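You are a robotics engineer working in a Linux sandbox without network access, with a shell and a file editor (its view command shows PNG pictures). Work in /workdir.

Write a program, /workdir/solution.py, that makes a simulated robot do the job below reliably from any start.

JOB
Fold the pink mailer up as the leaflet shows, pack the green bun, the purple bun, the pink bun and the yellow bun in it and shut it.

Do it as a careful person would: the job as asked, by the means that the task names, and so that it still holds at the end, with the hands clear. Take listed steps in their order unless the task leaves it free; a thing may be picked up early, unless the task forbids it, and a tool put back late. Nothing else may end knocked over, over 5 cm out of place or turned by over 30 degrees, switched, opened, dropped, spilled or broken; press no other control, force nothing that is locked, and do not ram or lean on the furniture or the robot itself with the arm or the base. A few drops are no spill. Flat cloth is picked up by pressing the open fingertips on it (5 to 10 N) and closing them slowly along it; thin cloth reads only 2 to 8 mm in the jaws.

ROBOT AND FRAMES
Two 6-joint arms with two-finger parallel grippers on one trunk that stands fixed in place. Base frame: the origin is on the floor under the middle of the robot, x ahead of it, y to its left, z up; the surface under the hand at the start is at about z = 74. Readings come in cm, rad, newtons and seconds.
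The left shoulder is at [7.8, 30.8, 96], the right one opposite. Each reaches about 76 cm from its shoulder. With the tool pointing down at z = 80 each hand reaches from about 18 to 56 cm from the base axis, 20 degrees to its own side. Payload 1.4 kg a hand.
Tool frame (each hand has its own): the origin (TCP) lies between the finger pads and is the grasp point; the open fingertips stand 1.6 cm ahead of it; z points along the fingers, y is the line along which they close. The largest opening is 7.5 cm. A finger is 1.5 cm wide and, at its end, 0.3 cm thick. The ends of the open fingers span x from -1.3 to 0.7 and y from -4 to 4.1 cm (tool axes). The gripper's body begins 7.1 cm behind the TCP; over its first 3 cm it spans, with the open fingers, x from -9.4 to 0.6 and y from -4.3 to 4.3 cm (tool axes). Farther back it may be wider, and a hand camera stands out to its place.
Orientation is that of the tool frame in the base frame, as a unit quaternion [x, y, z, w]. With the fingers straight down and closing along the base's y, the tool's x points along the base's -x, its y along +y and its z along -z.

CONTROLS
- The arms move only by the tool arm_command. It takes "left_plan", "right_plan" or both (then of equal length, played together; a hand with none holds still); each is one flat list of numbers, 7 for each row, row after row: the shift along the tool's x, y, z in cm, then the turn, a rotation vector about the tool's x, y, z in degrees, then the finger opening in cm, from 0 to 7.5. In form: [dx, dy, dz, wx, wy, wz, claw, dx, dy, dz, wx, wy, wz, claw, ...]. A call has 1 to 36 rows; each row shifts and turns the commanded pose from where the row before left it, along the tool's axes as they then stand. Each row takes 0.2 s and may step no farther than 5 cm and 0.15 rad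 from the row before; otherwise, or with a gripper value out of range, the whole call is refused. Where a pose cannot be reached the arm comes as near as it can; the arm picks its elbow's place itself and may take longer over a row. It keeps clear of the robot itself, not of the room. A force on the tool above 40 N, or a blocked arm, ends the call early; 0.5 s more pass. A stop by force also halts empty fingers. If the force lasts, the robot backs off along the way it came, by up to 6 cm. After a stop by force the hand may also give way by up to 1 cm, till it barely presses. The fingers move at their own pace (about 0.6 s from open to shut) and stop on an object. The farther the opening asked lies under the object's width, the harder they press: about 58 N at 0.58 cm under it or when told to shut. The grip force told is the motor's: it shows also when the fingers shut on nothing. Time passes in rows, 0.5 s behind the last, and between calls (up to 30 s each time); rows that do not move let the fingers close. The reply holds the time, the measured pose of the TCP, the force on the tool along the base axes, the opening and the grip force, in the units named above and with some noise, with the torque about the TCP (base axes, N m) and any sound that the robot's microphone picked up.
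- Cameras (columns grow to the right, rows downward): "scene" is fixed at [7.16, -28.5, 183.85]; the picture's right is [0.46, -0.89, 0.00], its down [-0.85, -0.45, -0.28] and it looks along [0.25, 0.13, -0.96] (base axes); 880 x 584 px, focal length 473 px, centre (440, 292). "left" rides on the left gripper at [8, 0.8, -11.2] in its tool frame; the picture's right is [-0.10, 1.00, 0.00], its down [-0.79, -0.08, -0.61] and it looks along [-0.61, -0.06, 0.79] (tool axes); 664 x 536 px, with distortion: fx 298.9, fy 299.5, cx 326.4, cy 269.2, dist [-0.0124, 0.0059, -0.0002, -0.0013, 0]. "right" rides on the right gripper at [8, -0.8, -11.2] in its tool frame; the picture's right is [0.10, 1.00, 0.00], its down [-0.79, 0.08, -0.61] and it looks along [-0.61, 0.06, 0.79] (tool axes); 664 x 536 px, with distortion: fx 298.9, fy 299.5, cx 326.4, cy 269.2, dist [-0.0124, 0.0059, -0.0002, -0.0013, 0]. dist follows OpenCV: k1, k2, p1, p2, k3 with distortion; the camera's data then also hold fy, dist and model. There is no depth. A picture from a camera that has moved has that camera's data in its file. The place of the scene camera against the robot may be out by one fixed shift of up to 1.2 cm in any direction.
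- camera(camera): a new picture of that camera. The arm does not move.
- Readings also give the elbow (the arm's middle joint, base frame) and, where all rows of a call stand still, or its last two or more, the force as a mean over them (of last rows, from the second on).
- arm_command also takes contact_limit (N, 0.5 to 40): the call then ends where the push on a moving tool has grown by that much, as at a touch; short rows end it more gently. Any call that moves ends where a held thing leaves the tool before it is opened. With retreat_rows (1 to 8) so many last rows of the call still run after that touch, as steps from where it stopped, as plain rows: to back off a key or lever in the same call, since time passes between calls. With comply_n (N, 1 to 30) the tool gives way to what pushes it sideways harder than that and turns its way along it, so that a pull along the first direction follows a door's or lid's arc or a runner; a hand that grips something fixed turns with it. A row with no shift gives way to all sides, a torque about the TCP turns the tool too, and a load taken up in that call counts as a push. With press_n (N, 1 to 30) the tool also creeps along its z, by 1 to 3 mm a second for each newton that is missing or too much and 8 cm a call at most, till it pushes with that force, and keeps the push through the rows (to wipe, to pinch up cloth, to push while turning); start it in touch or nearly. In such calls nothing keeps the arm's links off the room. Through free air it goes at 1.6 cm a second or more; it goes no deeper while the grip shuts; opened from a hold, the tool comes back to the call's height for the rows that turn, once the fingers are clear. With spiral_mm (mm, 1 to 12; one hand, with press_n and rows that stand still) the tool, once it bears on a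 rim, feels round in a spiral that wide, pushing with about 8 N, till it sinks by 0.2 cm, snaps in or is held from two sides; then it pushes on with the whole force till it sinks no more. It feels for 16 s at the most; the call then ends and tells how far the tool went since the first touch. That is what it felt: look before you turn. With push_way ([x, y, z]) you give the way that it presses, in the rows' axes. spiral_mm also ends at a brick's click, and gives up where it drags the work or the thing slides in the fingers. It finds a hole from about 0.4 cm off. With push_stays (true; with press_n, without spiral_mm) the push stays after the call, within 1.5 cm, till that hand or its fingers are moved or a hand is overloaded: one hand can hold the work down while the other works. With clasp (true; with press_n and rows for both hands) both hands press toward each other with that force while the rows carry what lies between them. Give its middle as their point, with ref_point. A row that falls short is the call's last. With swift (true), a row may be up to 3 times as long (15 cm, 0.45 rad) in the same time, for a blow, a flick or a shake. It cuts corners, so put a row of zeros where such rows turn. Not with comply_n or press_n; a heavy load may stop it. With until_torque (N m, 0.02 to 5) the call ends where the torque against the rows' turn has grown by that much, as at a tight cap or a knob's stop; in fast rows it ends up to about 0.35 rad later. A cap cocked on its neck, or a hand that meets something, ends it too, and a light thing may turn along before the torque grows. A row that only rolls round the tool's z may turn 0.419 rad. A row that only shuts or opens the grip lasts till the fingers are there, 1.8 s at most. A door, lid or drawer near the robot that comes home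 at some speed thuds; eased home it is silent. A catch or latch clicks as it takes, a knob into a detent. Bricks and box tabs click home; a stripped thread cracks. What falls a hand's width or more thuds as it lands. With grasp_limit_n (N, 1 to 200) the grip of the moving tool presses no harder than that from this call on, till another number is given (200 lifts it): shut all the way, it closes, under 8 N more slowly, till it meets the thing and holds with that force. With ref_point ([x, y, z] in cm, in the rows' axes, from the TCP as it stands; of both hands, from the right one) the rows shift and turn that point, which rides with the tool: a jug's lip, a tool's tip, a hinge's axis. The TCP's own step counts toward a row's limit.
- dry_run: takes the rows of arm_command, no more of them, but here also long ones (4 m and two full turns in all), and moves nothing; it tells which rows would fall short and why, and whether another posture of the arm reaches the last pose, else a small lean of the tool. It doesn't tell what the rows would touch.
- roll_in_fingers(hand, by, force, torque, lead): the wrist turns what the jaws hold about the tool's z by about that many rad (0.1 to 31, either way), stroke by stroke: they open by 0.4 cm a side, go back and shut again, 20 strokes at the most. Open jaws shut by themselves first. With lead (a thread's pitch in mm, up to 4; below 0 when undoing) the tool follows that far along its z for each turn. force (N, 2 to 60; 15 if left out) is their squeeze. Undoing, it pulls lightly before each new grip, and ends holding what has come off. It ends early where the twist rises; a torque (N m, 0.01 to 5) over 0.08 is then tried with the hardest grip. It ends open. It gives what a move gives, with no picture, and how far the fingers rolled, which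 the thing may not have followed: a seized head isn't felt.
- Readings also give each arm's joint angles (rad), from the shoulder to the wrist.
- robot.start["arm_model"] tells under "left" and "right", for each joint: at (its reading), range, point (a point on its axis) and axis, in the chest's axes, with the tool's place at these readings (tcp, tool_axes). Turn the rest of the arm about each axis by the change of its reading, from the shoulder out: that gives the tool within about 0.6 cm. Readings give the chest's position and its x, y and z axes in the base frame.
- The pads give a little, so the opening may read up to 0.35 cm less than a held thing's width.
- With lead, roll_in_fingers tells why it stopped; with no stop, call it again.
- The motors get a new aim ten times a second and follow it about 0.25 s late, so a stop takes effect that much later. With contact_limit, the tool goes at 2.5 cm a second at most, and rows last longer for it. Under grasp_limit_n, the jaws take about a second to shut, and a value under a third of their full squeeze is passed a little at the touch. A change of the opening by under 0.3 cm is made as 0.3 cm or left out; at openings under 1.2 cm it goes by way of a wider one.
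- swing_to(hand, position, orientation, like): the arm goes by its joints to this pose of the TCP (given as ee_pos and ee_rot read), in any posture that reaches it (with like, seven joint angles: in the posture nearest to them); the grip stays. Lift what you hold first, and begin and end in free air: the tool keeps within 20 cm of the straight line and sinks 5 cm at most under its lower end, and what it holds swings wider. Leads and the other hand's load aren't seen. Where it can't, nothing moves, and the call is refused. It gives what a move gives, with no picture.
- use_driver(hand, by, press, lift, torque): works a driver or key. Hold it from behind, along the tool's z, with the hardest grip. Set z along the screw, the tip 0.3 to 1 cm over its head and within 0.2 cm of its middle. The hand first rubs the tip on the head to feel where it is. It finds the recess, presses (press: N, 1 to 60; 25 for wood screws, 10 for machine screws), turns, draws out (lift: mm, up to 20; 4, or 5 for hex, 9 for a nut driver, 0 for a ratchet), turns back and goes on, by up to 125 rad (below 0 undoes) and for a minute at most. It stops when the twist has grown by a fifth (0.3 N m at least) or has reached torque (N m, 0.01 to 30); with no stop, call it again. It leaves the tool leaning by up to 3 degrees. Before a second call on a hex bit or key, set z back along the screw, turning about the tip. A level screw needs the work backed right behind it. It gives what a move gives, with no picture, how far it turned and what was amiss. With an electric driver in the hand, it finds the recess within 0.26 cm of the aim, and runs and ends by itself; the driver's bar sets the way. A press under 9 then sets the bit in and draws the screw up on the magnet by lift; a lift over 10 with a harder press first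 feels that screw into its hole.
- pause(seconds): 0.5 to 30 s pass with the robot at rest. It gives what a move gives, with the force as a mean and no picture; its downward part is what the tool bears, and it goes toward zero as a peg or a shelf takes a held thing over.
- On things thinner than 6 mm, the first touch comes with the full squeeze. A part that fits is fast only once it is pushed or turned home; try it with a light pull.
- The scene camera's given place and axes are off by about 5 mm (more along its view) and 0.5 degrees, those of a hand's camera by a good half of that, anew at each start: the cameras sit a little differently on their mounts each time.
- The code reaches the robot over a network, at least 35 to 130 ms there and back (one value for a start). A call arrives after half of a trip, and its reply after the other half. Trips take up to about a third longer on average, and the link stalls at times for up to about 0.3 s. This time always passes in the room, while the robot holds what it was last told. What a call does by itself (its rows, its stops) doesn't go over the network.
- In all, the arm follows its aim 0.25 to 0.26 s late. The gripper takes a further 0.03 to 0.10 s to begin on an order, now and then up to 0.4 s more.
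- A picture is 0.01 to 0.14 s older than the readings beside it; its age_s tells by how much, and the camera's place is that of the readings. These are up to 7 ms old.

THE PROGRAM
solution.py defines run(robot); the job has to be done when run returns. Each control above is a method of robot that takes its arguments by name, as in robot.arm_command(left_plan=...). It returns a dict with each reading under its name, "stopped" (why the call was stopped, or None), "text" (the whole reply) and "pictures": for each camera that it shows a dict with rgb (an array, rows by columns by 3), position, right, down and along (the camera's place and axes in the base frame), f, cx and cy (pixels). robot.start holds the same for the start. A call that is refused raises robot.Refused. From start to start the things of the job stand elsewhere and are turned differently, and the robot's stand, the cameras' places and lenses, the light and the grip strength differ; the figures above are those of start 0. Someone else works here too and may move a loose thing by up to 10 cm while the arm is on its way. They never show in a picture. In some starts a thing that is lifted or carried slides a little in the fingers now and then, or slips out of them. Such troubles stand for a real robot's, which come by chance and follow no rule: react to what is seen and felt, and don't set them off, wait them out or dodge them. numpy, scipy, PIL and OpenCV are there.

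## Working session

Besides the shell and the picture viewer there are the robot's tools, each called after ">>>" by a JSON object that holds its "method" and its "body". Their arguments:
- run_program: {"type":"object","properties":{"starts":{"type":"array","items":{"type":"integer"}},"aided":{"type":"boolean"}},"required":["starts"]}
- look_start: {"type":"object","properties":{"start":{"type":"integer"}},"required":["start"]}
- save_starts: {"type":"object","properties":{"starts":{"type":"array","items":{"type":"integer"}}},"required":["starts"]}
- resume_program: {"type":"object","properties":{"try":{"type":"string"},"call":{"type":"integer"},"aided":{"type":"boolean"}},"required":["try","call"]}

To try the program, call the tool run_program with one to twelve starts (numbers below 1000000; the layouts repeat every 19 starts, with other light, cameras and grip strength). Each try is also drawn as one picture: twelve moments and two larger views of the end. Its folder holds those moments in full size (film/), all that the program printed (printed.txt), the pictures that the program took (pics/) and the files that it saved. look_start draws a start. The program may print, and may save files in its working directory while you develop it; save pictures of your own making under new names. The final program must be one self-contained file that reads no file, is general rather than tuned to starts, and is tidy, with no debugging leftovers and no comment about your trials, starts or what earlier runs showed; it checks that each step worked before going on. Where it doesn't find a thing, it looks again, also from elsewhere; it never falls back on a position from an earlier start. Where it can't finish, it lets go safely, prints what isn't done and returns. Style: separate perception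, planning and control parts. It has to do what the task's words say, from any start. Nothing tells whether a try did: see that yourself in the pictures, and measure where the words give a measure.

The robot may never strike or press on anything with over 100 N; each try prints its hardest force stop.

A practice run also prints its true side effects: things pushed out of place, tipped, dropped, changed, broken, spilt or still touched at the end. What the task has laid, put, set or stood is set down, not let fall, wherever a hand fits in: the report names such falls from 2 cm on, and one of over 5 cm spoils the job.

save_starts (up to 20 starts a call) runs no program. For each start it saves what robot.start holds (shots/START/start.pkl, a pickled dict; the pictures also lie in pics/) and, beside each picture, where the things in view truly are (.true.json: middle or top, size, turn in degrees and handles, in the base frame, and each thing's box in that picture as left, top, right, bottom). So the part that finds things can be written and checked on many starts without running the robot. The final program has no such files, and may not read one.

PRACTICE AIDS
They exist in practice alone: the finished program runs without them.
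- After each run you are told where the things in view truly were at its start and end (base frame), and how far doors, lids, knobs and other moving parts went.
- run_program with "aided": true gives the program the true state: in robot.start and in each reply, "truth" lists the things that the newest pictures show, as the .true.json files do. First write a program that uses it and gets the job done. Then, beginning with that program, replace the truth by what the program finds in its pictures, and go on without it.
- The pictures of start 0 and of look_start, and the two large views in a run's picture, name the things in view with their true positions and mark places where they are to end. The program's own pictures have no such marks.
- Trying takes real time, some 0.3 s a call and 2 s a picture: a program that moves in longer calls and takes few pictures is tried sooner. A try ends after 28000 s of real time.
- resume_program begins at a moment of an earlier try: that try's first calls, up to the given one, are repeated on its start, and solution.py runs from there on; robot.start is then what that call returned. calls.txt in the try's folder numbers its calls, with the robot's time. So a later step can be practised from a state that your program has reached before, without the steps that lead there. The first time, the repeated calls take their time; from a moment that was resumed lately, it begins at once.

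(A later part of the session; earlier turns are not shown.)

```bash
cd /workdir/dev; cat src/60_fold.py src/70_pack.py
```

```text
class WallFolder(Hands):
    """Raises the front and back walls and folds their ears in."""
    LIFT, PEAK = 72.0, 138.0
    REST = {"back": 78.0, "front": 82.0}

    def draw_blank(self):
        """Slide the flat blank under the fingertips to the middle of the table."""
        here = self.mailer.pose
        hand = hand_for(here)
        self.park(OTHER[hand])
        poses = pressing_poses(hand, self.mailer, [(3, 0), (0, 0)], [0])
        self.hold_down(hand, self.world.best_pose(hand, poses, 7.0, None, touching=True)[1], 7.0)
        stand = self.world.best_stand("right", (34, 0, 0), lambda pose: self.world.stand_score(self.mailer.moved(pose)))
        self.rig.move(hand, stand @ inverse(here) @ self.rig.goal(hand), step=1.2, swing=3)
        self.mailer = self.mailer.moved(stand)
        self.lift_off(hand)
        self.stand_by(hand)
        self.observe(CAMERAS)

    def poke(self, hand):
        """Rub the back ear's edge up with one pad, till the ear stays off the table."""
        rig, ear, reach = self.rig, hand + " back ear", 4.75
        self.go(hand, poke_pose(hand, self.mailer, reach + 0.8, 2.5), POKE_WIDTH)
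        self.observe([hand])
        table = rig.touch_down(hand, poke_pose(hand, self.mailer, reach + 0.8, 0.0))
        show(self, hand, "table %.2f" % table)  # DEV
        path = [(reach + 0.8, -0.1), (reach - 1.3, -0.1), (reach - 1.3, -0.1)]
        path += [(reach * cosd(a) - 1.3, reach * sind(a)) for a in (3, 6, 10, 15, 20, 25, 30, 35, 40, 42, 42, 42)]
        rig.move(hand, [poke_pose(hand, self.mailer, out, table + up) for out, up in path], step=0.6)
        show(self, hand, "poked")  # DEV
        rig.move(hand, poke_pose(hand, self.mailer, reach + 1.5, 4.0), step=1.5)
        self.observe([hand], [scan_of(ear, 0, 38, 2)])
        self.expect(ear, 7)

    def lift_back_wall(self):
        """Raise the back wall and the lid by an ear. Returns the grip, which goes on holding it."""
        rig, world = self.rig, self.world
        if max(plan_scoop(world, h)[0] for h in HANDS) < 0.5:
            self.draw_blank()
        _, hand, hold = max(plan_scoop(world, h) for h in HANDS)
        note("scoop", hand, _)  # DEV
        grip, helper = scoop_grip(hand), OTHER[hand]
        self.hold_down(helper, hold, 4.0)
        self.poke(hand)
        beside, around = scoop_poses(grip, self.mailer)
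        self.go(hand, shift(0, 0, 2) @ beside, SCOOP_WIDTH)
        rig.move(hand, [beside, around], step=1.2)
        self.pinch(grip)
        self.mailer = self.mailer.folded({grip.panel: SCOOP_ANGLE})
        self.lift_off(helper)
        self.stand_by(helper)
        self.carry(grip, (34, -4, 0), lambda m: world.held_score(grip, lift_states(grip, m, self.LIFT)))
        self.lead(grip, lift_states(grip, self.mailer, self.LIFT), press=0.1)
        rig.wait(5)
        self.lead(grip, [self.mailer.folded({"back": rest_after(self.LIFT), grip.panel: 35})])
        return grip

    def change_hands(self, first):
        """Pass the back wall to the other hand, whose ear is still flat. Returns its grip."""
        world, second = self.world, ear_grip(OTHER[first.hand], "back")

        def score(m):
            raised = m.folded({"back": 58})
            return min(world.held_score(first, [m, raised]),
                       world.held_score(second, [raised] + between(raised, m.folded({"back": 120}), 3), 4.0))

        self.carry(first, (35, -6, 8), score)
        self.lead(first, [self.mailer.folded({"back": 60})], press=0.1)
        self.take(second, scans=[scan_of("back", 45, 63)])
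        self.let_go(first.hand)
        self.mailer = self.mailer.folded({first.panel: min(24, self.mailer.angles[first.panel])})
        self.stand_by(first.hand)
        return second

    def crease(self, grip, wish):
        """Hold a wall bent well past upright, and ease it back to where it rests."""
        wall = HINGES[grip.panel][0]
        self.lead(grip, [self.mailer.folded({wall: 75})], press=0.1)
        self.carry(grip, wish, lambda m: self.world.held_score(grip, [m] + crease_states(grip, m, self.PEAK + 4)))
        states = crease_states(grip, self.mailer, self.PEAK + 4)
        self.lead(grip, states, press=0.15)
        self.rig.look(OTHER[grip.hand])  # DEV
        show(self, grip.hand, "peak")  # DEV
        self.rig.wait(8)
        self.lead(grip, states[-2:0:-1] + [self.mailer.folded({wall: self.REST[wall], grip.panel: 0})])

    def take_front_wall(self, back_grip):
        """One hand tips the front off the table, and the other takes the front wall by its ear."""
        world, grip = self.world, ear_grip(OTHER[back_grip.hand], "front", 40)

        def tipped(m):
            return m.folded({"base": 24, "back": m.angles["back"] - 9})

        def score(m):
            held = tipped(m).folded({"base": 20, "front": 14})
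            return min(world.held_score(back_grip, [tipped(m), m], 4.0),
                       world.held_score(grip, [held, m.folded({"front": 55}), m.folded({"front": 106})], 4.0))

        self.carry(back_grip, (36, -8, -22), score)
        rest = self.mailer.angles["back"]
        self.lead(back_grip, [tipped(self.mailer)], press=0.05)
        self.take(grip, bend=[("base", -4), ("front", 14)], scans=[scan_of("base", 14, 28, 2)], cameras=["scene"])
        self.let_go(back_grip.hand)
        self.stand_by(back_grip.hand)
        self.lead(grip, [self.mailer.folded({"base": 0, "front": 55, "back": rest - 2})])
        return grip

    def raise_walls(self):
        angles, grip = self.mailer.angles, None
        if angles["back"] < 64:
            first = self.lift_back_wall() if angles["back"] < 25 else self.take_best(map(scoop_grip, HANDS))
            grip = self.change_hands(first)
            self.crease(grip, (37, 0, 0))
            save(self, "back")  # DEV
        if angles["front"] < 70:
            if angles["front"] < 35:
                grip = self.take_front_wall(grip or self.take_best([ear_grip(h, "back") for h in HANDS]))
            else:
                self.release_all()
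                grip = self.take_best([ear_grip(h, "front", 40) for h in HANDS])
            self.crease(grip, (36, 8, 10))
        if grip:
            self.carry(grip, (38, 0, 0), lambda m: self.world.held_score(grip, [m], 4.0))
            self.let_go(grip.hand)
            self.stand_by(grip.hand)
            self.observe(CAMERAS, [scan_of("back", 50, 98), scan_of("front", 50, 98)])
        self.expect("back", 64)
        self.expect("front", 70)

    def push_flap(self, grip, kind, wish, peak=152):
        """Push an ear or a wing round with the shut fingertips. Both arms yield to its spring, so the aim is led on as they do."""
        rig, hand = self.rig, OTHER[grip.hand]
        flap = hand + " " + kind
        stops = ((-20, 4), (-20, 0), (62, 5), (peak, 0))
        self.present(grip, lambda m: [push_pose(hand, m, kind, a) @ shift(0, 0, -back) for a, back in stops], wish)
        self.go(hand, push_pose(hand, self.mailer, kind, self.mailer.angles[flap] - 20) @ shift(0, 0, -4), 0.0)
        self.observe([hand])
        first, held, extra = self.mailer.angles[flap] - 20, rig.at(grip.hand), np.zeros(3)
        rig.follow(hand, [(push_pose(hand, self.mailer, kind, first) @ shift(0, 0, -back), 0.0) for back in (4, 0)])
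        for angle in [*np.linspace(first, peak, int((peak - first) / 18) + 2)[1:], peak]:
            axes = self.mailer.folded({flap: angle}).frame(flap)[:3, :3]
            goal = push_pose(hand, self.mailer, kind, angle, np.interp(angle, (0, 50, 110, peak), (0, 0.7, 0.7, 0.4)))
            rig.follow(hand, [(shift(*axes @ extra) @ goal, 0.0)])
            yielded = (rig.at(grip.hand) @ inverse(held) @ goal - goal)[:3, 3] * (1, 1, 0)
            extra += axes.T @ (goal[:3, 3] + yielded - rig.at(hand)[:3, 3])
            extra *= min(1.0, 3.5 / np.linalg.norm(extra))
        rig.look(hand)  # DEV
        show(self, hand, "push %.0f extra %s yield %s" % (angle, extra, yielded))  # DEV
        rig.wait(5)
        rows = [(push_pose(hand, self.mailer, kind, a), 0.0) for a in np.linspace(peak, 62, 9)]
        rig.follow(hand, rows + [(rows[-1][0] @ shift(0, 0, -5), 0.0)], step=1.5, swing=7)
        self.mailer = self.mailer.folded({flap: rest_after(peak)})
        self.stand_by(hand)
        self.observe([hand, "scene"], [scan_of(flap, 10, 109)])

    def fold_ear(self, side, wall):
        ear = "%s %s ear" % (side, wall)
        if self.mailer.angles[ear] < 72:
            self.push_flap(self.steady(OTHER[side]), wall + " ear", (37, 0, 0))
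        self.expect(ear, 72)


class EndFolder(Hands):
    """Raises the end walls and rolls them over the ears."""

    def __init__(self, robot):
        super().__init__(robot)
        self.locked_ends = set()

    def raise_end(self, hand):
        """Tip the mailer so that this hand gets under its end flap, and push that flap upright."""
        rig, outer = self.rig, hand + " outer"
        if self.mailer.angles[outer] > 25:
            return
        grip = self.steady(OTHER[hand])
        self.present(grip, lambda m: [end_push_row(hand, m, 4, 0, 4.4, 60, -3.0)[0] @ shift(0, 0, -4),
                                      end_push_row(hand, m, 80, 30, 4.4, 60)[0]], (39, 0, 0))
        flat = self.mailer
        self.lead(grip, [flat.folded({"base": 18})])
        under = end_push_row(hand, flat, 4, 0, 4.4, 60, -3.0)[0]
        self.go(hand, under @ shift(0, 0, -4), 0.0)
        rig.move(hand, under, step=1.5)
        rig.follow(hand, [end_push_row(hand, flat, 18, 4, 4.4, 60, -3.0)])
        self.lead(grip, [flat], press=0.3)
        show(self, hand, "under")  # DEV
        rig.follow(hand, [end_push_row(hand, flat, a, a / 3, 4.4, 60, -3.0 + a / 32) for a in (30, 45, 60, 80)])
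        rows = [end_push_row(hand, flat, a, a / 4, 4.4, 60) for a in (60, 38)]
        rig.follow(hand, rows + [(rows[-1][0] @ shift(0, 0, -4), 0.0)], step=1.5)
        self.mailer = end_state(hand, flat, 42, 10)
        self.stand_by(hand)
        self.observe([hand], [scan_of(outer, 0, 60)])
        self.expect(outer, 25)

    def straighten(self, holder):
        """Pull the back wall upright by the lid's wing."""
        grip = wing_grip(OTHER[holder.hand])
        self.present(holder, lambda m: [grip.pose(m) @ shift(0, 0, -4), grip.pose(m.folded({"back": 92}))])
        self.take(grip)
        self.lead(grip, [self.mailer.folded({"back": 92, "lid": 3, grip.panel: 5})])
        self.rig.wait(3)
        self.lead(grip, [self.mailer.folded({"back": 85, "lid": 0, grip.panel: 2})])
        self.let_go(grip.hand)
        self.stand_by(grip.hand)
        self.observe([grip.hand], [scan_of("back", 66, 92, 2)])

    def clamp_ears(self, hand):
        """Take both ears of this end in one grip and draw them down, which holds the front and back walls upright."""
        rig = self.rig
        self.go(hand, ears_pose(hand, self.mailer, 3.4) @ shift(0, 0, -6), 3.0)
        self.observe([hand])
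        rig.move(hand, [ears_pose(hand, self.mailer, 3.4) @ shift(0, 0, -back) for back in (6, 0)], step=1.5)
        rig.settle(hand)
        rig.move(hand, rig.goal(hand), 0.0, rest=6, grasp_limit_n=6)
        show(self, hand, "clamp w %.2f" % rig.width(hand))  # DEV
        rig.move(hand, ears_pose(hand, self.mailer, 1.8), step=0.3, holding=False)
        rig.move(hand, rig.goal(hand), 0.0, rest=3, holding=False, grasp_limit_n=200)
        rig.look(hand)  # DEV
        show(self, hand, "clamped w %.2f" % rig.width(hand))  # DEV
        if not 0.08 < rig.width(hand) < 0.7:
            raise Setback("the %s hand missed the ears" % hand)
        self.mailer = self.mailer.folded({"front": 89, "back": 86})

    def roll_end(self, hand):
        """Push the end flap up, and roll its inner wall over between the fingers till the tab stands at its slot."""
        rig, angles = self.rig, self.mailer.angles
        rolled = min(angles[hand + " top"] + angles[hand + " inner"], 165)
        raising = np.linspace(min(angles[hand + " outer"] - 10, 22 if rolled < 70 else 78), 78, 4)

        def rows():
            if rolled < 70:
                first = [end_push_row(hand, self.mailer, a, max(a / 3, rolled - 5), 4.4, 60) for a in raising]
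            else:
                first = [roll_row(hand, self.mailer, a, rolled - 15, 4.4) for a in raising]
            return first + [roll_row(hand, self.mailer, *row) for row in ROLL if row[1] > rolled - 15]

        self.go(hand, rows()[0][0] @ shift(0, 0, -3 - 3 * (rolled >= 70)), rows()[0][1])
        self.observe([hand])
        rig.follow(hand, rows()[:4])
        rig.follow(hand, rows()[4:], step=0.7)
        rig.look(hand)  # DEV
        show(self, hand, "rolled w %.2f" % rig.width(hand))  # DEV
        home = shift(0, 0, max(rig.lag(hand)[2], 0)) @ roll_row(hand, self.mailer, 90, 180, 4.9)[0]
        for lift, force in ((0.2, 35), (0.5, 45), (0.8, 55)):
            rig.move(hand, shift(0, 0, lift) @ home, 0.0, step=0.2, rest=6, holding=False, grasp_limit_n=force)
            show(self, hand, "squeezed w %.2f" % rig.width(hand))  # DEV
            if 0.6 < rig.width(hand) < 1.15:
                return
        raise Setback("the inner wall did not come home")

    def drag_tab_home(self, hand, squeeze):
        """Slide the fingers down the doubled wall, which draws its tab into the slot."""
        rig, clicks = self.rig, self.rig.clicks
        top = shift(0, 0, 1.4) @ roll_row(hand, self.mailer, 90, 180, 4.9)[0]
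        rig.play({hand: [(rig.goal(hand), 1.5)] * 2 + rig.rows(hand, top, 1.5, rest=1) + [(top, 0.0)] * 5}, holding=False, grasp_limit_n=squeeze)
        free = rig.force(hand)[2]
        show(self, hand, "drag top w %.2f g %.0f" % (rig.width(hand), rig.state[hand + "_grasp_force"]))  # DEV
        for depth in (0.6, 0.9, *np.arange(1.15, 2.5, 0.25)):
            if rig.clicks > clicks or rig.force(hand)[2] > min(31, free + 29):
                break
            rig.move(hand, shift(0, 0, -depth) @ top, step=0.25, rest=1, holding=False)
            show(self, hand, "drag %.1f w %.2f g %.0f" % (depth, rig.width(hand), rig.state[hand + "_grasp_force"]))  # DEV

    def press_top(self, hand):
        """Press the rolled wall's top all the way down."""
        rig = self.rig
        self.let_go(hand, 2.2, 7)
        rig.move(hand, seat_pose(hand, self.mailer, 7.8), 0.0, rest=2, holding=False)
        rig.settle(hand)
        rig.move(hand, seat_pose(hand, self.mailer, 6.0), step=0.5, rest=1)
        rig.look(hand)  # DEV
        show(self, hand, "pressed")  # DEV
        rig.nudge(hand, (0, 0, 3.5))

    def lock_end(self, hand):
        rig, other, first = self.rig, OTHER[hand], not self.locked_ends
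        if hand in self.locked_ends:
            return
        grip = self.steady(other)
        if first and self.mailer.angles["back"] < 77:
            self.straighten(grip)
        self.present(grip, lambda m: [end_push_row(hand, m, 35, 10, 4.4, 60)[0] @ shift(0, 0, -4),
                                      roll_row(hand, m, 84, 55, 4.4)[0], roll_row(hand, m, 90, 180, 5)[0]],
                     (39, -2, 3), staying=not first, own_poses=lambda m: [ears_pose(other, m, z) for z in (2, 8) if first])
        if first:
            self.clamp_ears(other)
        save(self, "held_" + hand)  # DEV
        clicks = rig.clicks
        self.roll_end(hand)
        for squeeze in (10, 18, 6, 24):
            if rig.clicks == clicks:
                self.drag_tab_home(hand, squeeze)
        if rig.clicks == clicks:
            raise Setback("the tab of the %s end did not click" % hand)
        self.mailer = end_state(hand, self.mailer, 90, 180)
        self.mailer = self.mailer.folded({name: 89 if name in ("front", "back") else 90 for name in self.mailer.locked()})
        self.locked_ends.add(hand)
        self.press_top(hand)
        self.stand_by(hand)
        if first:
            self.let_go(other, 1.2, 7)
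            self.stand_by(other)
        self.observe([hand, "scene"])


class Packer(Hands):
    """Moves the buns."""
    SOFT_GRIP = 3.0

    def __init__(self, robot):
        super().__init__(robot)
        self.loads, self.packed = {}, []

    def missing_buns(self):
        return [c for c in BUN_PLACES if c not in (*self.world.buns, *self.packed, *(colour for colour, _ in self.loads.values()))]

    def spot_buns(self, camera):
        found = BunFinder(self.rig.look(camera)).buns()
        note("spotted", camera, {c: pose3(p) + " %.2f" % s for c, (p, s) in found.items()})  # DEV
        self.world.buns.update({colour: found[colour][0] for colour in self.missing_buns() if colour in found})

    def find_buns(self):
        """Look for the buns whose places aren't known: with the cameras as they stand, then from all over the table."""
        for camera in CAMERAS[::-1]:
            if self.missing_buns():
                self.spot_buns(camera)
        for hand, pose in lookouts():
            if self.missing_buns() and self.world.hand_score(hand, self.mailer, pose, 3.0) > 0.5:
                self.go(hand, pose)
                self.spot_buns(hand)
                if self.missing_buns():
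                    self.spot_buns("scene")
                self.stand_by(hand)
        if self.missing_buns():
            raise Setback("the %s bun was not found" % self.missing_buns()[0])

    def sight_bun(self, hand, colour, within):
        """Correct a bun's place from the hand's camera, by so many cm at most."""
        finder = BunFinder(self.rig.look(hand))
        guess = self.world.buns.pop(colour)
        pose, score = finder.fit(guess, 3.0)
        note("sight", colour, pose3(pose), "%.2f" % score, finder.colour_at(pose), untwist(inverse(guess) @ pose)[[0, 1, 5]])  # DEV
        if score < 0.45 or finder.colour_at(pose) != colour or np.linalg.norm((pose - guess)[:3, 3]) > within:
            raise Setback("the %s bun is not where it was" % colour)
        self.world.buns[colour] = pose

    def pick_bun(self, hand, colour, heading, lean):
        rig, buns, grip = self.rig, self.world.buns, bun_grip(hand, heading, lean)
        self.go(hand, buns[colour] @ bun_look(hand, heading, lean), 7.5)
        self.sight_bun(hand, colour, 4.5)
        pose = within_reach(self.world, hand, buns[colour] @ grip)
        rig.move(hand, shift(0, 0, 0.4) @ pose @ shift(0, 0, -3.5), step=2.5)
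        rig.retrim(hand)
        self.sight_bun(hand, colour, 1.0)
        rig.move(hand, pose, step=1.5)
        rig.settle(hand, 0.2)
        self.sight_bun(hand, colour, 1.0)
        rig.move(hand, pose, 0.0, rest=8, grasp_limit_n=self.SOFT_GRIP)
        show(self, hand, "bun w %.2f f %.1f" % (rig.width(hand), rig.state[hand + "_grasp_force"]))  # DEV
        buntruth(self, colour)  # DEV
        del buns[colour]
        self.loads[hand] = colour, lean
        rig.move(hand, shift(0, 0, 2.5) @ pose @ shift(0, 0, -max(lean - 30, 0) / 25), step=1.0, rest=2)
        self.check_load(hand)

    def holds_bun(self, hand):
        return hand in self.loads and 3.8 < self.rig.width(hand) < 6.3

    def check_load(self, hand):
        if not self.holds_bun(hand):
            raise Setback("the %s bun is not in the hand" % self.loads.pop(hand)[0])

    def set_bun_down(self, hand, pose, spare):
        """Lower the held bun till the tool is at this pose, open the fingers by so much and draw back."""
        rig = self.rig
        rig.move(hand, shift(0, 0, 0.6) @ pose, step=1.0)
        rig.settle(hand)
        rig.move(hand, shift(0, 0, -0.2) @ pose, step=0.4)
        rig.look(hand)  # DEV
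        show(self, hand, "set w %.2f" % rig.width(hand))  # DEV
        self.check_load(hand)
        rig.move(hand, rig.goal(hand), rig.width(hand) + spare, rest=3, holding=False)
        del self.loads[hand]
        rig.move(hand, pose @ shift(0, 0, -7), step=1.5, holding=False)

    def put_aside(self, hand):
        """Set the held bun down at the side of the table."""
        self.check_load(hand)
        colour, lean = self.loads[hand]
        spot = best_siding(self.world, hand, colour, lean, self.rig.at(hand))
        pose = spot @ bun_grip(hand, 0, lean)
        self.go(hand, shift(0, 0, 2.5) @ pose, load=3.4)
        self.set_bun_down(hand, pose, 2.5)
        self.world.buns[colour] = spot
        self.rig.look(hand)  # DEV
        buntruth(self, colour)  # DEV

    def clear_table(self):
        """Set aside the buns that are in the way of the folding, or too far off to be packed from where they are."""
        world = self.world
        self.find_buns()
        waiting = [colour for colour, bun in world.buns.items() if in_the_way(bun) or best_pick(world, colour, PACK_LEANS)[0] < 0.5]
        while waiting:
            (score, heading, lean), colour = max((best_pick(world, colour, TABLE_LEANS), colour) for colour in waiting)
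            note("pick", colour, score, heading, lean)  # DEV
            hand = hand_for(world.buns[colour])
            self.pick_bun(hand, colour, heading, lean)
            self.put_aside(hand)
            self.park(hand)
            waiting.remove(colour)

    def centre_tray(self):
        """Bring the tray to where each bun that is left can be put in."""
        def poses(hand):
            colours = [colour for colour, bun in self.world.buns.items() if hand_for(bun) == hand]
            return lambda m: [pose for colour in colours for pose in packing_poses(hand, m, colour, 10)[::2]]

        holder = next(iter(self.grips), OTHER[hand_for(self.mailer.pose)])
        self.present(self.steady(holder), poses(OTHER[holder]), (33, 0, 0), staying=False, own_poses=poses(holder))

    def pack(self, colour):
        rig, world = self.rig, self.world
        self.find_buns()
        if colour in self.packed:
            return
        hand = hand_for(world.buns[colour])
        score, heading, lean = best_pick(world, colour, PACK_LEANS)
        if score < 0:
            self.pick_bun(hand, colour, *best_pick(world, colour, TABLE_LEANS)[1:])
            self.put_aside(hand)
            score, heading, lean = best_pick(world, colour, PACK_LEANS)
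        note("pick", colour, score, heading, lean)  # DEV
        if self.grips or world.reach_score(hand, self.mailer, packing_poses(hand, self.mailer, colour, lean)) < 0.3:
            self.centre_tray()
        self.pick_bun(hand, colour, heading, lean)
        if rig.width(hand) > BUN + 0.35:
            raise Setback("the %s bun sits askew in the hand" % colour)
        over, low, there = packing_poses(hand, self.mailer, colour, lean)
        self.go(hand, over, load=3.4)
        rig.settle(hand)
        rig.look(hand)  # DEV
        self.check_load(hand)
        rig.move(hand, low, step=1.0)
        self.set_bun_down(hand, there, 0.9)
        self.packed.append(colour)
        self.stand_by(hand)
        self.observe([hand])
        buntruth(self, colour)  # DEV
```

```bash
cd /workdir/dev; cat src/75_shut.py src/80_job.py src/34_buns.py src/38_planbuns.py devtail.py
```

```text
class Shutter(WallFolder):
    """Folds the lid's flaps and shuts it."""
    LID_HOLD = (25, 5.5)

    def fold_wing(self, side):
        wing = side + " wing"
        if self.mailer.angles[wing] < 83:
            self.push_flap(self.steady(OTHER[side], *self.LID_HOLD), "wing", (34, 0, 6), 153)
        self.expect(wing, 83)

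    def fold_tuck(self, hand):
        """With the tray held, take the tuck by its end and crease it."""
        tuck, peak = tuck_grip(hand), 86
        if self.mailer.angles["tuck"] < 32:
            self.present(self.steady(OTHER[hand], *self.LID_HOLD),
                         lambda m: [tuck.pose(m) @ shift(0, 0, -4), tuck.pose(m.folded({"tuck": peak}))],
                         (34, -9, -21), [{"tuck": 12}, {"tuck": 40}])
            self.take(tuck)
            self.lead(tuck, [self.mailer.folded({"tuck": peak})])
            self.rig.wait(6)
            self.lead(tuck, [self.mailer.folded({"tuck": rest_after(peak - 6)})])
            self.let_go(hand)
            self.stand_by(hand)
            self.observe([hand, "scene"], [scan_of("tuck", 0, 69)])
        self.expect("tuck", 32)

    def set_backstop(self, hand):
        rig = self.rig
        self.go(hand, backstop_pose(hand, self.mailer, -1.5), 0.0)
        rig.move(hand, backstop_pose(hand, self.mailer, -0.4), step=1)
        rig.settle(hand)
        rig.move(hand, backstop_pose(hand, self.mailer, 0.1))

    def press_lid(self, hand):
        """Steer the tuck in between the fingers and press the lid down. Both aims are led on as the arms yield."""
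        rig, other = self.rig, OTHER[hand]
        rows = closing_rows(hand, self.mailer)
        self.go(hand, shift(0, 0, 1.5) @ rows[0][0], 6.5)
        rig.settle(hand)
        stop, backstop, extra = rig.at(other)[:3, 3], rig.goal(other), {h: np.zeros(3) for h in HANDS}
        for pose, opening, steering in rows:
            rig.play({hand: rig.blended(hand, [(shift(*extra[hand]) @ pose, opening)], step=0.7),
                      other: rig.rows(other, shift(*extra[other]) @ backstop)}, holding=False)
            yielded = (rig.at(other)[:3, 3] - stop) * (1, 1, 0)
            extra[other] -= yielded
            if steering:
                wanted = apply(pose, ridge_tip(hand, steering, opening)) + yielded * (steering > 0)
                extra[hand] += wanted - apply(rig.at(hand), ridge_tip(hand, steering, rig.width(hand)))
                extra[hand] *= min(1.0, 2.5 / np.linalg.norm(extra[hand]))
            rig.look(hand)  # DEV
            show(self, hand, "lid w %.1f yield %s extra %s" % (rig.width(hand), yielded, extra[hand]))  # DEV
        rig.wait(8)
        rig.nudge(hand, (0, 0, 9), holding=False)

    def shut_lid(self, hand):
        other = OTHER[hand]
        if self.mailer.angles["lid"] < 85:
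            self.present(self.steady(other, *self.LID_HOLD), lambda m: [row[0] for row in closing_rows(hand, m)[::4]], (32, 14, 0),
                         staying=False, own_poses=lambda m: [backstop_pose(other, m, lead) for lead in (-1.5, 0)])
            self.set_backstop(other)
            self.press_lid(hand)
            self.rig.move(other, backstop_pose(other, self.mailer, -2.0), step=1)
            self.mailer = self.mailer.folded({"lid": 90, "tuck": 90})
            self.stand_by(hand)
            self.stand_by(other)
            self.rig.wait(10)
            self.observe(CAMERAS, [scan_of("lid", 30, 93)])
        self.expect("lid", 85)


class Job(Packer, Shutter, EndFolder):
    TRIES = 4

    def prepare(self):
        self.survey()
        self.calibrate()

    def steps(self):
        """What is to be done, the method that does it with its arguments, and the scans that tell how it stands after a setback."""
        def scans(*names):
            return [scan_of(name, 0, 104, 4) for name in names]

        ears = ["%s %s ear" % (side, wall) for side in HANDS for wall in ("back", "front")]
        yield "find the mailer", self.prepare, (), None
        yield "clear the table", self.clear_table, (), []
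        yield "raise the front and back walls", self.raise_walls, (), scans("back", "front", *ears)
        for ear in ears:
            yield "fold the %s in" % ear, self.fold_ear, ear.split()[:2], scans(ear, "back", "front")
        for side in HANDS[::-1]:
            yield "raise the %s end" % side, self.raise_end, [side], scans(side + " outer")
        for side in HANDS:
            yield "lock the %s end" % side, self.lock_end, [side], [scan_of_end(side)] + scans("back", "front") * (side == HANDS[0])
        for colour in BUN_PLACES:
            yield "pack the %s bun" % colour, self.pack, [colour], []
        for side in HANDS[::-1]:
            yield "fold the %s wing" % side, self.fold_wing, [side], scans(side + " wing")
        yield "fold the tuck", self.fold_tuck, ["left"], scans("tuck")
        yield "shut the lid", self.shut_lid, ["left"], scans("lid", "tuck")

    def hands_off(self):
        """Set down or let go of whatever the hands hold, and draw them back a little."""
        for hand in HANDS:
            if self.holds_bun(hand):
                self.put_aside(hand)
            elif hand not in self.idle:
                self.loads.pop(hand, None)
                width = self.rig.width(hand)
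                self.let_go(hand, width + 1.5 * (width > 0.08))

    def recover(self, scans):
        """Take the hands out of the way and find out how things stand."""
        self.hands_off()
        if scans is not None:
            self.mailer = self.mailer.folded({"base": 0})
            self.observe(["scene", *self.idle], scans)
            for hand in HANDS:
                self.stand_by(hand)
            self.observe(CAMERAS, scans)

    def persist(self, what, method, arguments, scans):
        for attempt in range(self.TRIES):
            try:
                note("##", what, attempt)  # DEV
                if attempt:
                    self.recover(scans)
                method(*arguments)
                save(self, what.replace("the ", "").replace(" ", "_"))  # DEV
                return
            except (Setback, self.rig.robot.Refused) as setback:
                trace()  # DEV
                print("could not %s: %s" % (what, setback))
        raise Unfinished(what)

    def finish(self):
        try:
            self.hands_off()
            for hand in HANDS:
                self.park(hand)
        except (Setback, self.rig.robot.Refused) as setback:
            print("the hands could not be parked: %s" % setback)

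    def run(self, first=0):
        steps = list(self.steps())[first:]
        try:
            while steps:
                self.persist(*steps[0])
                del steps[0]
        except Unfinished:
            print("not done: " + "; ".join(step[0] for step in steps))
        if self.mailer:
            self.finish()


BUN_COLOURS = {"green": (-0.40, -0.45), "purple": (-0.20, 0.16), "pink": (-0.01, 0.0), "yellow": (-0.15, -0.38)}
PACK = np.vstack([block((-2.4, 2.4), (-2.4, 2.4), (0, 0.55)), block((-2.15, 2.15), (-2.15, 2.15), [BUN_HEIGHT])])


class BunFinder:
    """Finds the buns in a picture: each is a coloured swirl under a clear cover on a gold foot."""

    def __init__(self, view):
        self.view = view
        self.red, self.blue = view.red - view.card[0], view.blue - view.card[1]
        wood = view.wood > 0
        table = [np.median(layer[wood][::7]) for layer in (self.red, self.blue)] if wood.sum() > 2000 else (-0.07, -0.33)
        odd = np.clip((np.hypot((self.red - table[0]) / 0.07, (self.blue - table[1]) / 0.11) - 0.6) / 0.8, 0, 1)
        self.bare = (1 - odd).astype(np.float32)
        around = cv2.blur(view.light * self.bare, (71, 71)) / (cv2.blur(self.bare, (71, 71)) + 1e-4)
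        self.pack = (odd * (view.light > around - 0.25) * ((view.light < around + 0.6) | (self.blue < -0.3))).astype(np.float32)
        self.gold = (self.pack * (self.blue < table[1] - 0.12) * (self.red > -0.25)).astype(np.float32)

    def spots(self):
        """Small things of a bun's colour amid bare table, the likeliest first: (colour, pose)."""
        cell = 0.4
        xs, ys = np.arange(10, 88, cell), np.arange(-72, 72, cell)
        pixels, depth = self.view.project(np.stack(np.meshgrid(xs, ys, [TABLE + 2.1], indexing="ij"), -1)[:, :, 0])
        known = self.view.holds(pixels) & (depth > 8) & (depth < self.view.f / 2.5)
        radii = np.hypot(*np.meshgrid(*[np.arange(-15, 16) * cell] * 2))

        def mean(layer, inner, outer):
            ring = ((radii >= inner) & (radii <= outer)).astype(np.float32)
            return cv2.filter2D((sample(layer, pixels) * known).astype(np.float32), -1, ring / ring.sum())

        blob = mean(self.pack, 0, 2.6) * np.minimum(mean(self.bare, 4.2, 6.0) + 0.2, 1) * np.minimum(0.5 + 15 * mean(self.gold, 1.5, 4.5), 1)
        red, blue, found = mean(self.red, 0, 1.1), mean(self.blue, 0, 1.1), []
        for colour, hue in BUN_COLOURS.items():
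            score = (blob * np.exp(-((red - hue[0]) / 0.14) ** 4 - ((blue - hue[1]) / 0.2) ** 4)).astype(np.float32)
            for _ in range(3):
                i, j = np.unravel_index(score.argmax(), score.shape)
                if score[i, j] > 0.3:
                    found.append((float(score[i, j]), colour, on_table(xs[i], ys[j], 0)))
                score[max(i - 10, 0):i + 11, max(j - 10, 0):j + 11] = 0
        return [(colour, pose) for _, colour, pose in sorted(found, key=lambda spot: -spot[0])]

    def fit(self, guess, reach=2.0):
        """The pose near the guess at which the pack's silhouette fits best, and how well it does, from 0 to 1."""
        view, pose, score = self.view, guess, 0.0
        votes = self.pack * (1 - view.pink) - self.bare - 0.5 * view.pink
        for far, yaws in ((reach, np.arange(-45, 45, 7.5)), (0.6, np.arange(-8, 8.1, 2))):
            middle, depth = view.project(apply(pose, (0, 0, 2)))
            if depth < 6 or not view.holds(middle):
                return guess, 0.0
            dot = depth / view.f / 0.1
            slack, size = int(far / 0.1), 56
            patch = cv2.warpAffine(votes, np.c_[np.eye(2) * dot, size + slack - middle * dot], (2 * (size + slack) + 1,) * 2)
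            tried = []
            for yaw in yaws:
                corners = (view.project(apply(pose @ turn("z", yaw), PACK))[0] - middle) * dot + size
                inside = cv2.fillConvexPoly(np.zeros((2 * size + 1,) * 2, np.uint8), cv2.convexHull(np.round(corners * 16).astype(np.int32)), 1, shift=4)
                deep, clear = (cv2.distanceTransform(mask, cv2.DIST_L2, 3) for mask in (inside, 1 - inside))
                stencil = (inside * np.clip(1.5 - deep / 8, 0.15, 1) - (1 - inside) * np.clip(1.5 - clear / 8, 0, 1)).astype(np.float32)
                _, best, _, at = cv2.minMaxLoc(cv2.matchTemplate(patch, stencil / np.abs(stencil).sum(), cv2.TM_CCORR))
                tried.append((best, yaw, at))
            score, yaw, at = max(tried)
            point = meet_level(view.pose, view.rays(middle + (np.array(at) - slack) / dot), pose[2, 3] + 2)[0][0]
            pose = shift(*point[:2], pose[2, 3]) @ turn("z", yaw_of(pose) + yaw)
        return pose, float(score)

    def colour_at(self, pose):
        """The colour of the bun at this pose, or None if it has none of the four."""
        pixels = self.view.project(apply(pose, block(*[np.linspace(-0.7, 0.7, 4)] * 2, (1.7, 2.1, 2.5))))[0]
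        hue = np.array([np.median(sample(layer, pixels)) for layer in (self.red, self.blue)])
        misses = {colour: np.linalg.norm((hue - own) * (1.4, 1)) for colour, own in BUN_COLOURS.items()}
        colour = min(misses, key=misses.get)
        return colour if misses[colour] < 0.26 else None

    def buns(self):
        """For each colour that is seen, its pose and how well it fits."""
        found = {}
        for colour, guess in self.spots():
            pose, score = self.fit(guess)
            if score > found.get(colour, (None, 0.42))[1] and self.colour_at(pose) == colour:
                found[colour] = (pose, score)
        return found


BUN_PLACES = {"green": (7.6, 8.15), "purple": (2.0, 2.72), "pink": (-3.5, -2.72), "yellow": (-8.6, -8.15)}
BUN_ROW, BUN_TILT = 1.3, 17.0
PACK_LEANS, TABLE_LEANS = (0, 10, 20, 30), (0, 10, 20, -10, 30, -20, 40, -30, 48, 54, 58)


def bun_grip(hand, heading, lean):
    """The tool in a bun's frame: from above, and leaning back toward its camera. A flat reach holds with the very tips."""
    return turn("z", heading) @ place((0, 0, 2.75 if abs(lean) > 30 else 3.0), upright(hand, 0, lean), (-0.3, 0, 0.5 + max(lean - 40, 0) / 25))


def bun_look(hand, heading, lean):
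    """The tool in a bun's frame while its camera looks down on the bun before that grip."""
    return turn("z", heading) @ shift(-0.36 * max(lean - 25, 0), 0, 0) @ bun_grip(hand, 0, min(lean, 25)) @ shift(0, 0, -7)


def bun_place(hand, mailer, y):
    """A bun on its front edge in the mailer, so that the wrist keeps off the lid. At heading 0 the camera is toward the hand's own end."""
    return mailer.pose @ shift(BUN_ROW - BUN / 2, y, CARD) @ turn("y", -BUN_TILT) @ shift(BUN / 2, 0, 0) @ turn("z", -90 * SIDE[hand])


def within_reach(world, hand, pose):
    """The pose, drawn toward the shoulder if the elbow would be all but straight."""
    inward = unit((arm_foot(hand)[:3, 3] - pose[:3, 3]) * (1, 1, 0))
    for by in np.arange(0, 2.1, 0.25):
        q = world.cal[hand].joints_for(shift(*by * inward) @ pose)
        if q is not None and q[2] > JOINT_LOW[2] + 0.08:
            break
    return shift(*by * inward) @ pose


def pick_score(world, hand, colour, pose):
    """Room for taking or leaving a bun on the table at this pose of the tool, and for looking at it first."""
    return min(world.hand_score(hand, world.mailer, pose @ shift(0, 0, -back), 7.5, without=[colour]) for back in (0, 7))


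def best_pick(world, colour, leans):
    """The best way to take a bun: (score, heading, lean). Fingers that come a little askew square it up."""
    hand, best = hand_for(world.buns[colour]), (-9.0, 0, 0)
    for skew, lean, heading in itertools.product((0, 12, -12, 24, -24), leans, (0, 90, -90, 180)):
        cost = 0.004 * abs(lean) + 0.0002 * abs(heading) + 0.015 * abs(skew)
        if 1.0 - cost > best[0]:
            score = pick_score(world, hand, colour, world.buns[colour] @ bun_grip(hand, heading + skew, lean))
            best = max(best, (min(score, 1.0) - cost, heading + skew, lean))
    return best


def hand_for(thing):
    return "left" if thing[1, 3] > 0 else "right"


def packing_poses(hand, mailer, colour, lean):
    """The tool over the mailer with a bun, low in it, and at the bun's place."""
    enter, spot = (bun_place(hand, mailer, y) @ bun_grip(hand, 0, lean) for y in BUN_PLACES[colour])
    return [shift(*mailer.pose[:3, :3] @ (-1.0, 0, 8.0)) @ enter, shift(0, 0, 0.8) @ enter, spot]


def lookouts():
    """Hands and their poses for looking over all of the table."""
    for (x, y), hand in itertools.product(((40, 36), (52, 22), (30, 22), (50, 44), (28, 50), (42, 6)), HANDS):
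        yield hand, place((x, y * SIDE[hand], TABLE + 27), upright(hand, 0, 40 if x > 35 else 25))


def in_the_way(bun):
    """Is a bun where the mailer and the hands will be while it is folded?"""
    return abs(bun[1, 3]) < 41 and bun[0, 3] < 62


def best_siding(world, hand, colour, lean, near):
    """A free place for a bun at the hand's side of the table, close to where it is now."""
    others = [pose[:2, 3] for name, pose in world.buns.items() if name != colour] + [(0, 0)]
    card, best = cKDTree(world.mailer.dots()[:, :2]), (-9.0, None)
    for x, y, yaw in itertools.product((32, 38, 44, 50), (45, 49), (0, 45, 90, -45, 135, 180)):
        spot = on_table(x, SIDE[hand] * y, SIDE[hand] * yaw)
        free = min(np.linalg.norm(others - spot[:2, 3], axis=1).min() - 9, card.query(spot[:2, 3])[0] - 5,
                   x - world.table_edge - 4, world.table_sides[hand] - y - 4, 1.0)
        cost = 0.005 * np.linalg.norm(spot[:2, 3] - near[:2, 3]) + 0.001 * abs(yaw) + 0.03 * (49 - y)
        if free - cost > best[0]:
            score = min(free, pick_score(world, hand, colour, spot @ bun_grip(hand, 0, lean))) - cost
            best = max(best, (score, spot), key=lambda found: found[0])
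    note("siding", colour, "%.2f" % best[0], pose3(best[1]))  # DEV
    return best[1]


# ---------------------------------------------------------------- development aids
import pickle, os, time, json
np.set_printoptions(precision=2, suppress=True, linewidth=220)
def note(*a):
    with open('log.txt', 'a') as f: f.write(' '.join('%.2f' % x if isinstance(x, float) else str(x) for x in a) + '\n')
def views_px(v, cal, tips):
    l = apply(inverse(cal.mount()), FINGERTIPS); return ((tips - l[:, :2] / l[:, 2:]) * v.f).ravel()
class Spy:
    def __init__(s, robot, n=0):
        s.r = robot; s.n = n; s.start = robot.start; s.Refused = robot.Refused; s.truth = {}; s.now = []; s.t = 0; s.see(robot.start)
    def see(s, r):
        if r.get('truth'):
            s.now = r['truth']
            for t in r['truth']: s.truth[t['name']] = t
        s.t = r.get('t', s.t)
    def __getattr__(s, k):
        f = getattr(s.r, k)
        def call(**kw):
            r = f(**kw); s.n += 1; s.see(r)
            if k not in ('camera', 'dry_run'):
                extra = [l[:170] for l in r['text'].split('\n') if not l.startswith(('t:', 'left_', 'right_', 'chest', 'left joints allow', 'right joints allow', 'stops so far'))]
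                if extra: note('  !! call', s.n, extra)
            return r
        return call
def ang(job):
    spy = job.rig.robot; ab = lambda n: ''.join(x[0] for x in n.replace('pink mailer ', '').split())
    m = spy.truth.get('pink mailer')
    if m is None: return ''
    return '(%.1f %.1f %.0f%s) ' % (m['centre'][0], m['centre'][1], (m['yaw'] + 180) % 180 - 90, ' tilt%d' % m['tilt'] if m['tilt'] else '') + ' '.join('%s=%.1f' % (ab(t['name']), t['now']) for t in sorted(spy.now, key=lambda t: t['name']) if abs(t.get('now', 0)) > 0.7)
def pose3(p): return '%.2f %.2f %.1f'%(p[0,3],p[1,3],yaw_of(p))
def abbr(n): return ''.join(x[0] for x in n.split())
def show(job, h, tag='', spot=(0, 0, 0)):
    rig = job.rig; Fi = inverse(job.mailer.pose); p = apply(Fi @ rig.at(h), spot); c = apply(Fi @ rig.goal(h), spot); f = Fi[:3, :3] @ rig.force(h)
    r = Fi[:3,:3] @ rig.goal(h)[:3,:3] @ untwist(inverse(rig.goal(h)) @ rig.at(h))[3:]
    note('t%d #%d'%(rig.robot.t,rig.robot.n), tag, h[0], 'p %.1f %.1f %.1f' % tuple(p), 'e %.2f %.2f %.2f' % tuple(p - c), 'r %.1f %.1f %.1f'%tuple(r), 'F %.0f %.0f %.0f' % tuple(f), '|', ang(job))
def report(job, views, fit):
    m=fit.mailer; spy=job.rig.robot
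    note('t%d #%d see'%(spy.t,spy.n), ''.join(v.name[0] for v in views), pose3(m.pose), 'moved', untwist(inverse(job.mailer.pose)@m.pose)[[0,1,5]], 'share %.2f/%d'%fit.share(), ' '.join('%s=%.0f'%(abbr(n),a) for n,a in m.angles.items() if abs(a)>2.5), '|', ang(job))
    for v,c in zip(views,fit.cameras):
        told=v.pose; v.pose=c; o=Outline(v,m); s=o.support(); cov=o.covered(); v.pose=told; im=v.rgb[...,::-1].copy()
        for p,ss,cc in zip(o.pixels,s,cov):
            cv2.circle(im,tuple(int(x) for x in np.round(p*16)),18,(160,160,160) if cc else (0,200,0) if ss>0.5 else (255,0,0) if ss>0.2 else (0,0,255),-1,cv2.LINE_AA,4)
        cv2.imwrite('fit_%03d_%s.jpg'%(spy.n,v.name),im)
    pickle.dump((job.mailer,m,[(v.name,v.pose,v.lens,v.dist,cv2.imencode('.png',v.rgb)[1],job.rig.card_colour[v.name]) for v in views],tang(job)),open('obs_%03d.pkl'%spy.n,'wb'))
def true_buns(job):
    for n,t in job.rig.robot.truth.items():
        if n.endswith(' bun'): job.world.buns[n.split()[0]]=on_table(t['centre'][0],t['centre'][1],t['yaw'])
def guarded(f):
    def run(robot):
        try: f(robot)
        except Exception:
            import traceback; note(traceback.format_exc())
    return run
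def save(job, name):
    spy = job.rig.robot; job.rig.robot = None
    pickle.dump((job.__dict__, spy.n), open('ck_%s.pkl' % name, 'wb')); job.rig.robot = spy
    note('== checkpoint', name, 'call', spy.n, 't', float(spy.t), ang(job))
class _U(pickle.Unpickler):
    def find_class(s, m, n): return globals()[n] if n in globals() and not m.startswith(('numpy', 'scipy', 'builtins')) else super().find_class(m, n)
def load(robot, run, name):
    d, n = _U(open('/workdir/runs/%s/ck_%s.pkl' % (run, name), 'rb')).load()
    job = Job.__new__(Job); job.__dict__.update(d); job.rig.robot = Spy(robot, n); job.mailer = Mailer(job.mailer.pose, job.mailer.angles)
    if not hasattr(job.world,'table_sides'): job.world.table_sides={h:58 for h in HANDS}
    if not hasattr(job.rig,'trim'): job.rig.trim={h:np.zeros(3) for h in HANDS}
    for k,v in dict(idle=set(),grips={},loads={},packed=[],locked_ends=set()).items(): job.__dict__.setdefault(k,v)
    job.rig.__dict__.setdefault('clicks',0)
    return job
TN = {'front': 'front wall', 'back': 'back wall', 'lid': 'lid', 'tuck': 'tuck flap'}
for _s in HANDS: TN.update({_s+' front ear': _s+' front ear', _s+' back ear': _s+' back ear', _s+' wing': _s+' lid wing', _s+' outer': _s+' outer wall', _s+' top': _s+' wall top', _s+' inner': _s+' inner wall'})
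def tang(job):
    tr = job.rig.robot.truth
    return {k: float(tr['pink mailer '+v]['now']) for k, v in TN.items() if 'pink mailer '+v in tr}
import sys, types
_m = types.ModuleType('solmod'); sys.modules['solmod'] = _m
for _k, _v in list(globals().items()):
    if isinstance(_v, type) and _v.__module__ == __name__: _v.__module__ = 'solmod'; setattr(_m, _k, _v)
def margin(job,h,p):
    q=job.rig.cal[h].joints_for(p)
    return -99 if q is None else np.degrees(np.minimum(q-JOINT_LOW,JOINT_HIGH-q).min())
def resync(job, robot, n):
    rig=job.rig; rig.state=robot.start; rig.robot.n=n
    for h in HANDS: rig.aim[h]=rig.read(h); rig.opening[h]=0.0 if rig.width(h)<0.7 else min(7.5,rig.width(h))
def buntruth(job, colour=''):
    tr=job.rig.robot.truth; m=tr.get('pink mailer')
    if m is None: return
    M=on_table(m['centre'][0],m['centre'][1],(m['yaw']+180)%180-90)
    for t in job.rig.robot.now:
        if t['name'].endswith(colour+' bun') and 'goal' not in t['name']: note('   ',t['name'],t['centre'],'in box',apply(inverse(M),t['centre']),'yaw %.0f'%((t['yaw']-m['yaw']+45)%90-45),'tilt',t['tilt'])
def trace():
    import traceback; e=sys.exc_info()[1]; note('XX',repr(e),' '.join('%s:%d'%(x.name,x.lineno) for x in traceback.extract_tb(e.__traceback__)[1:]))
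def step_no(job,what): return [i for i,s in enumerate(job.steps()) if what in s[0]][0]
```

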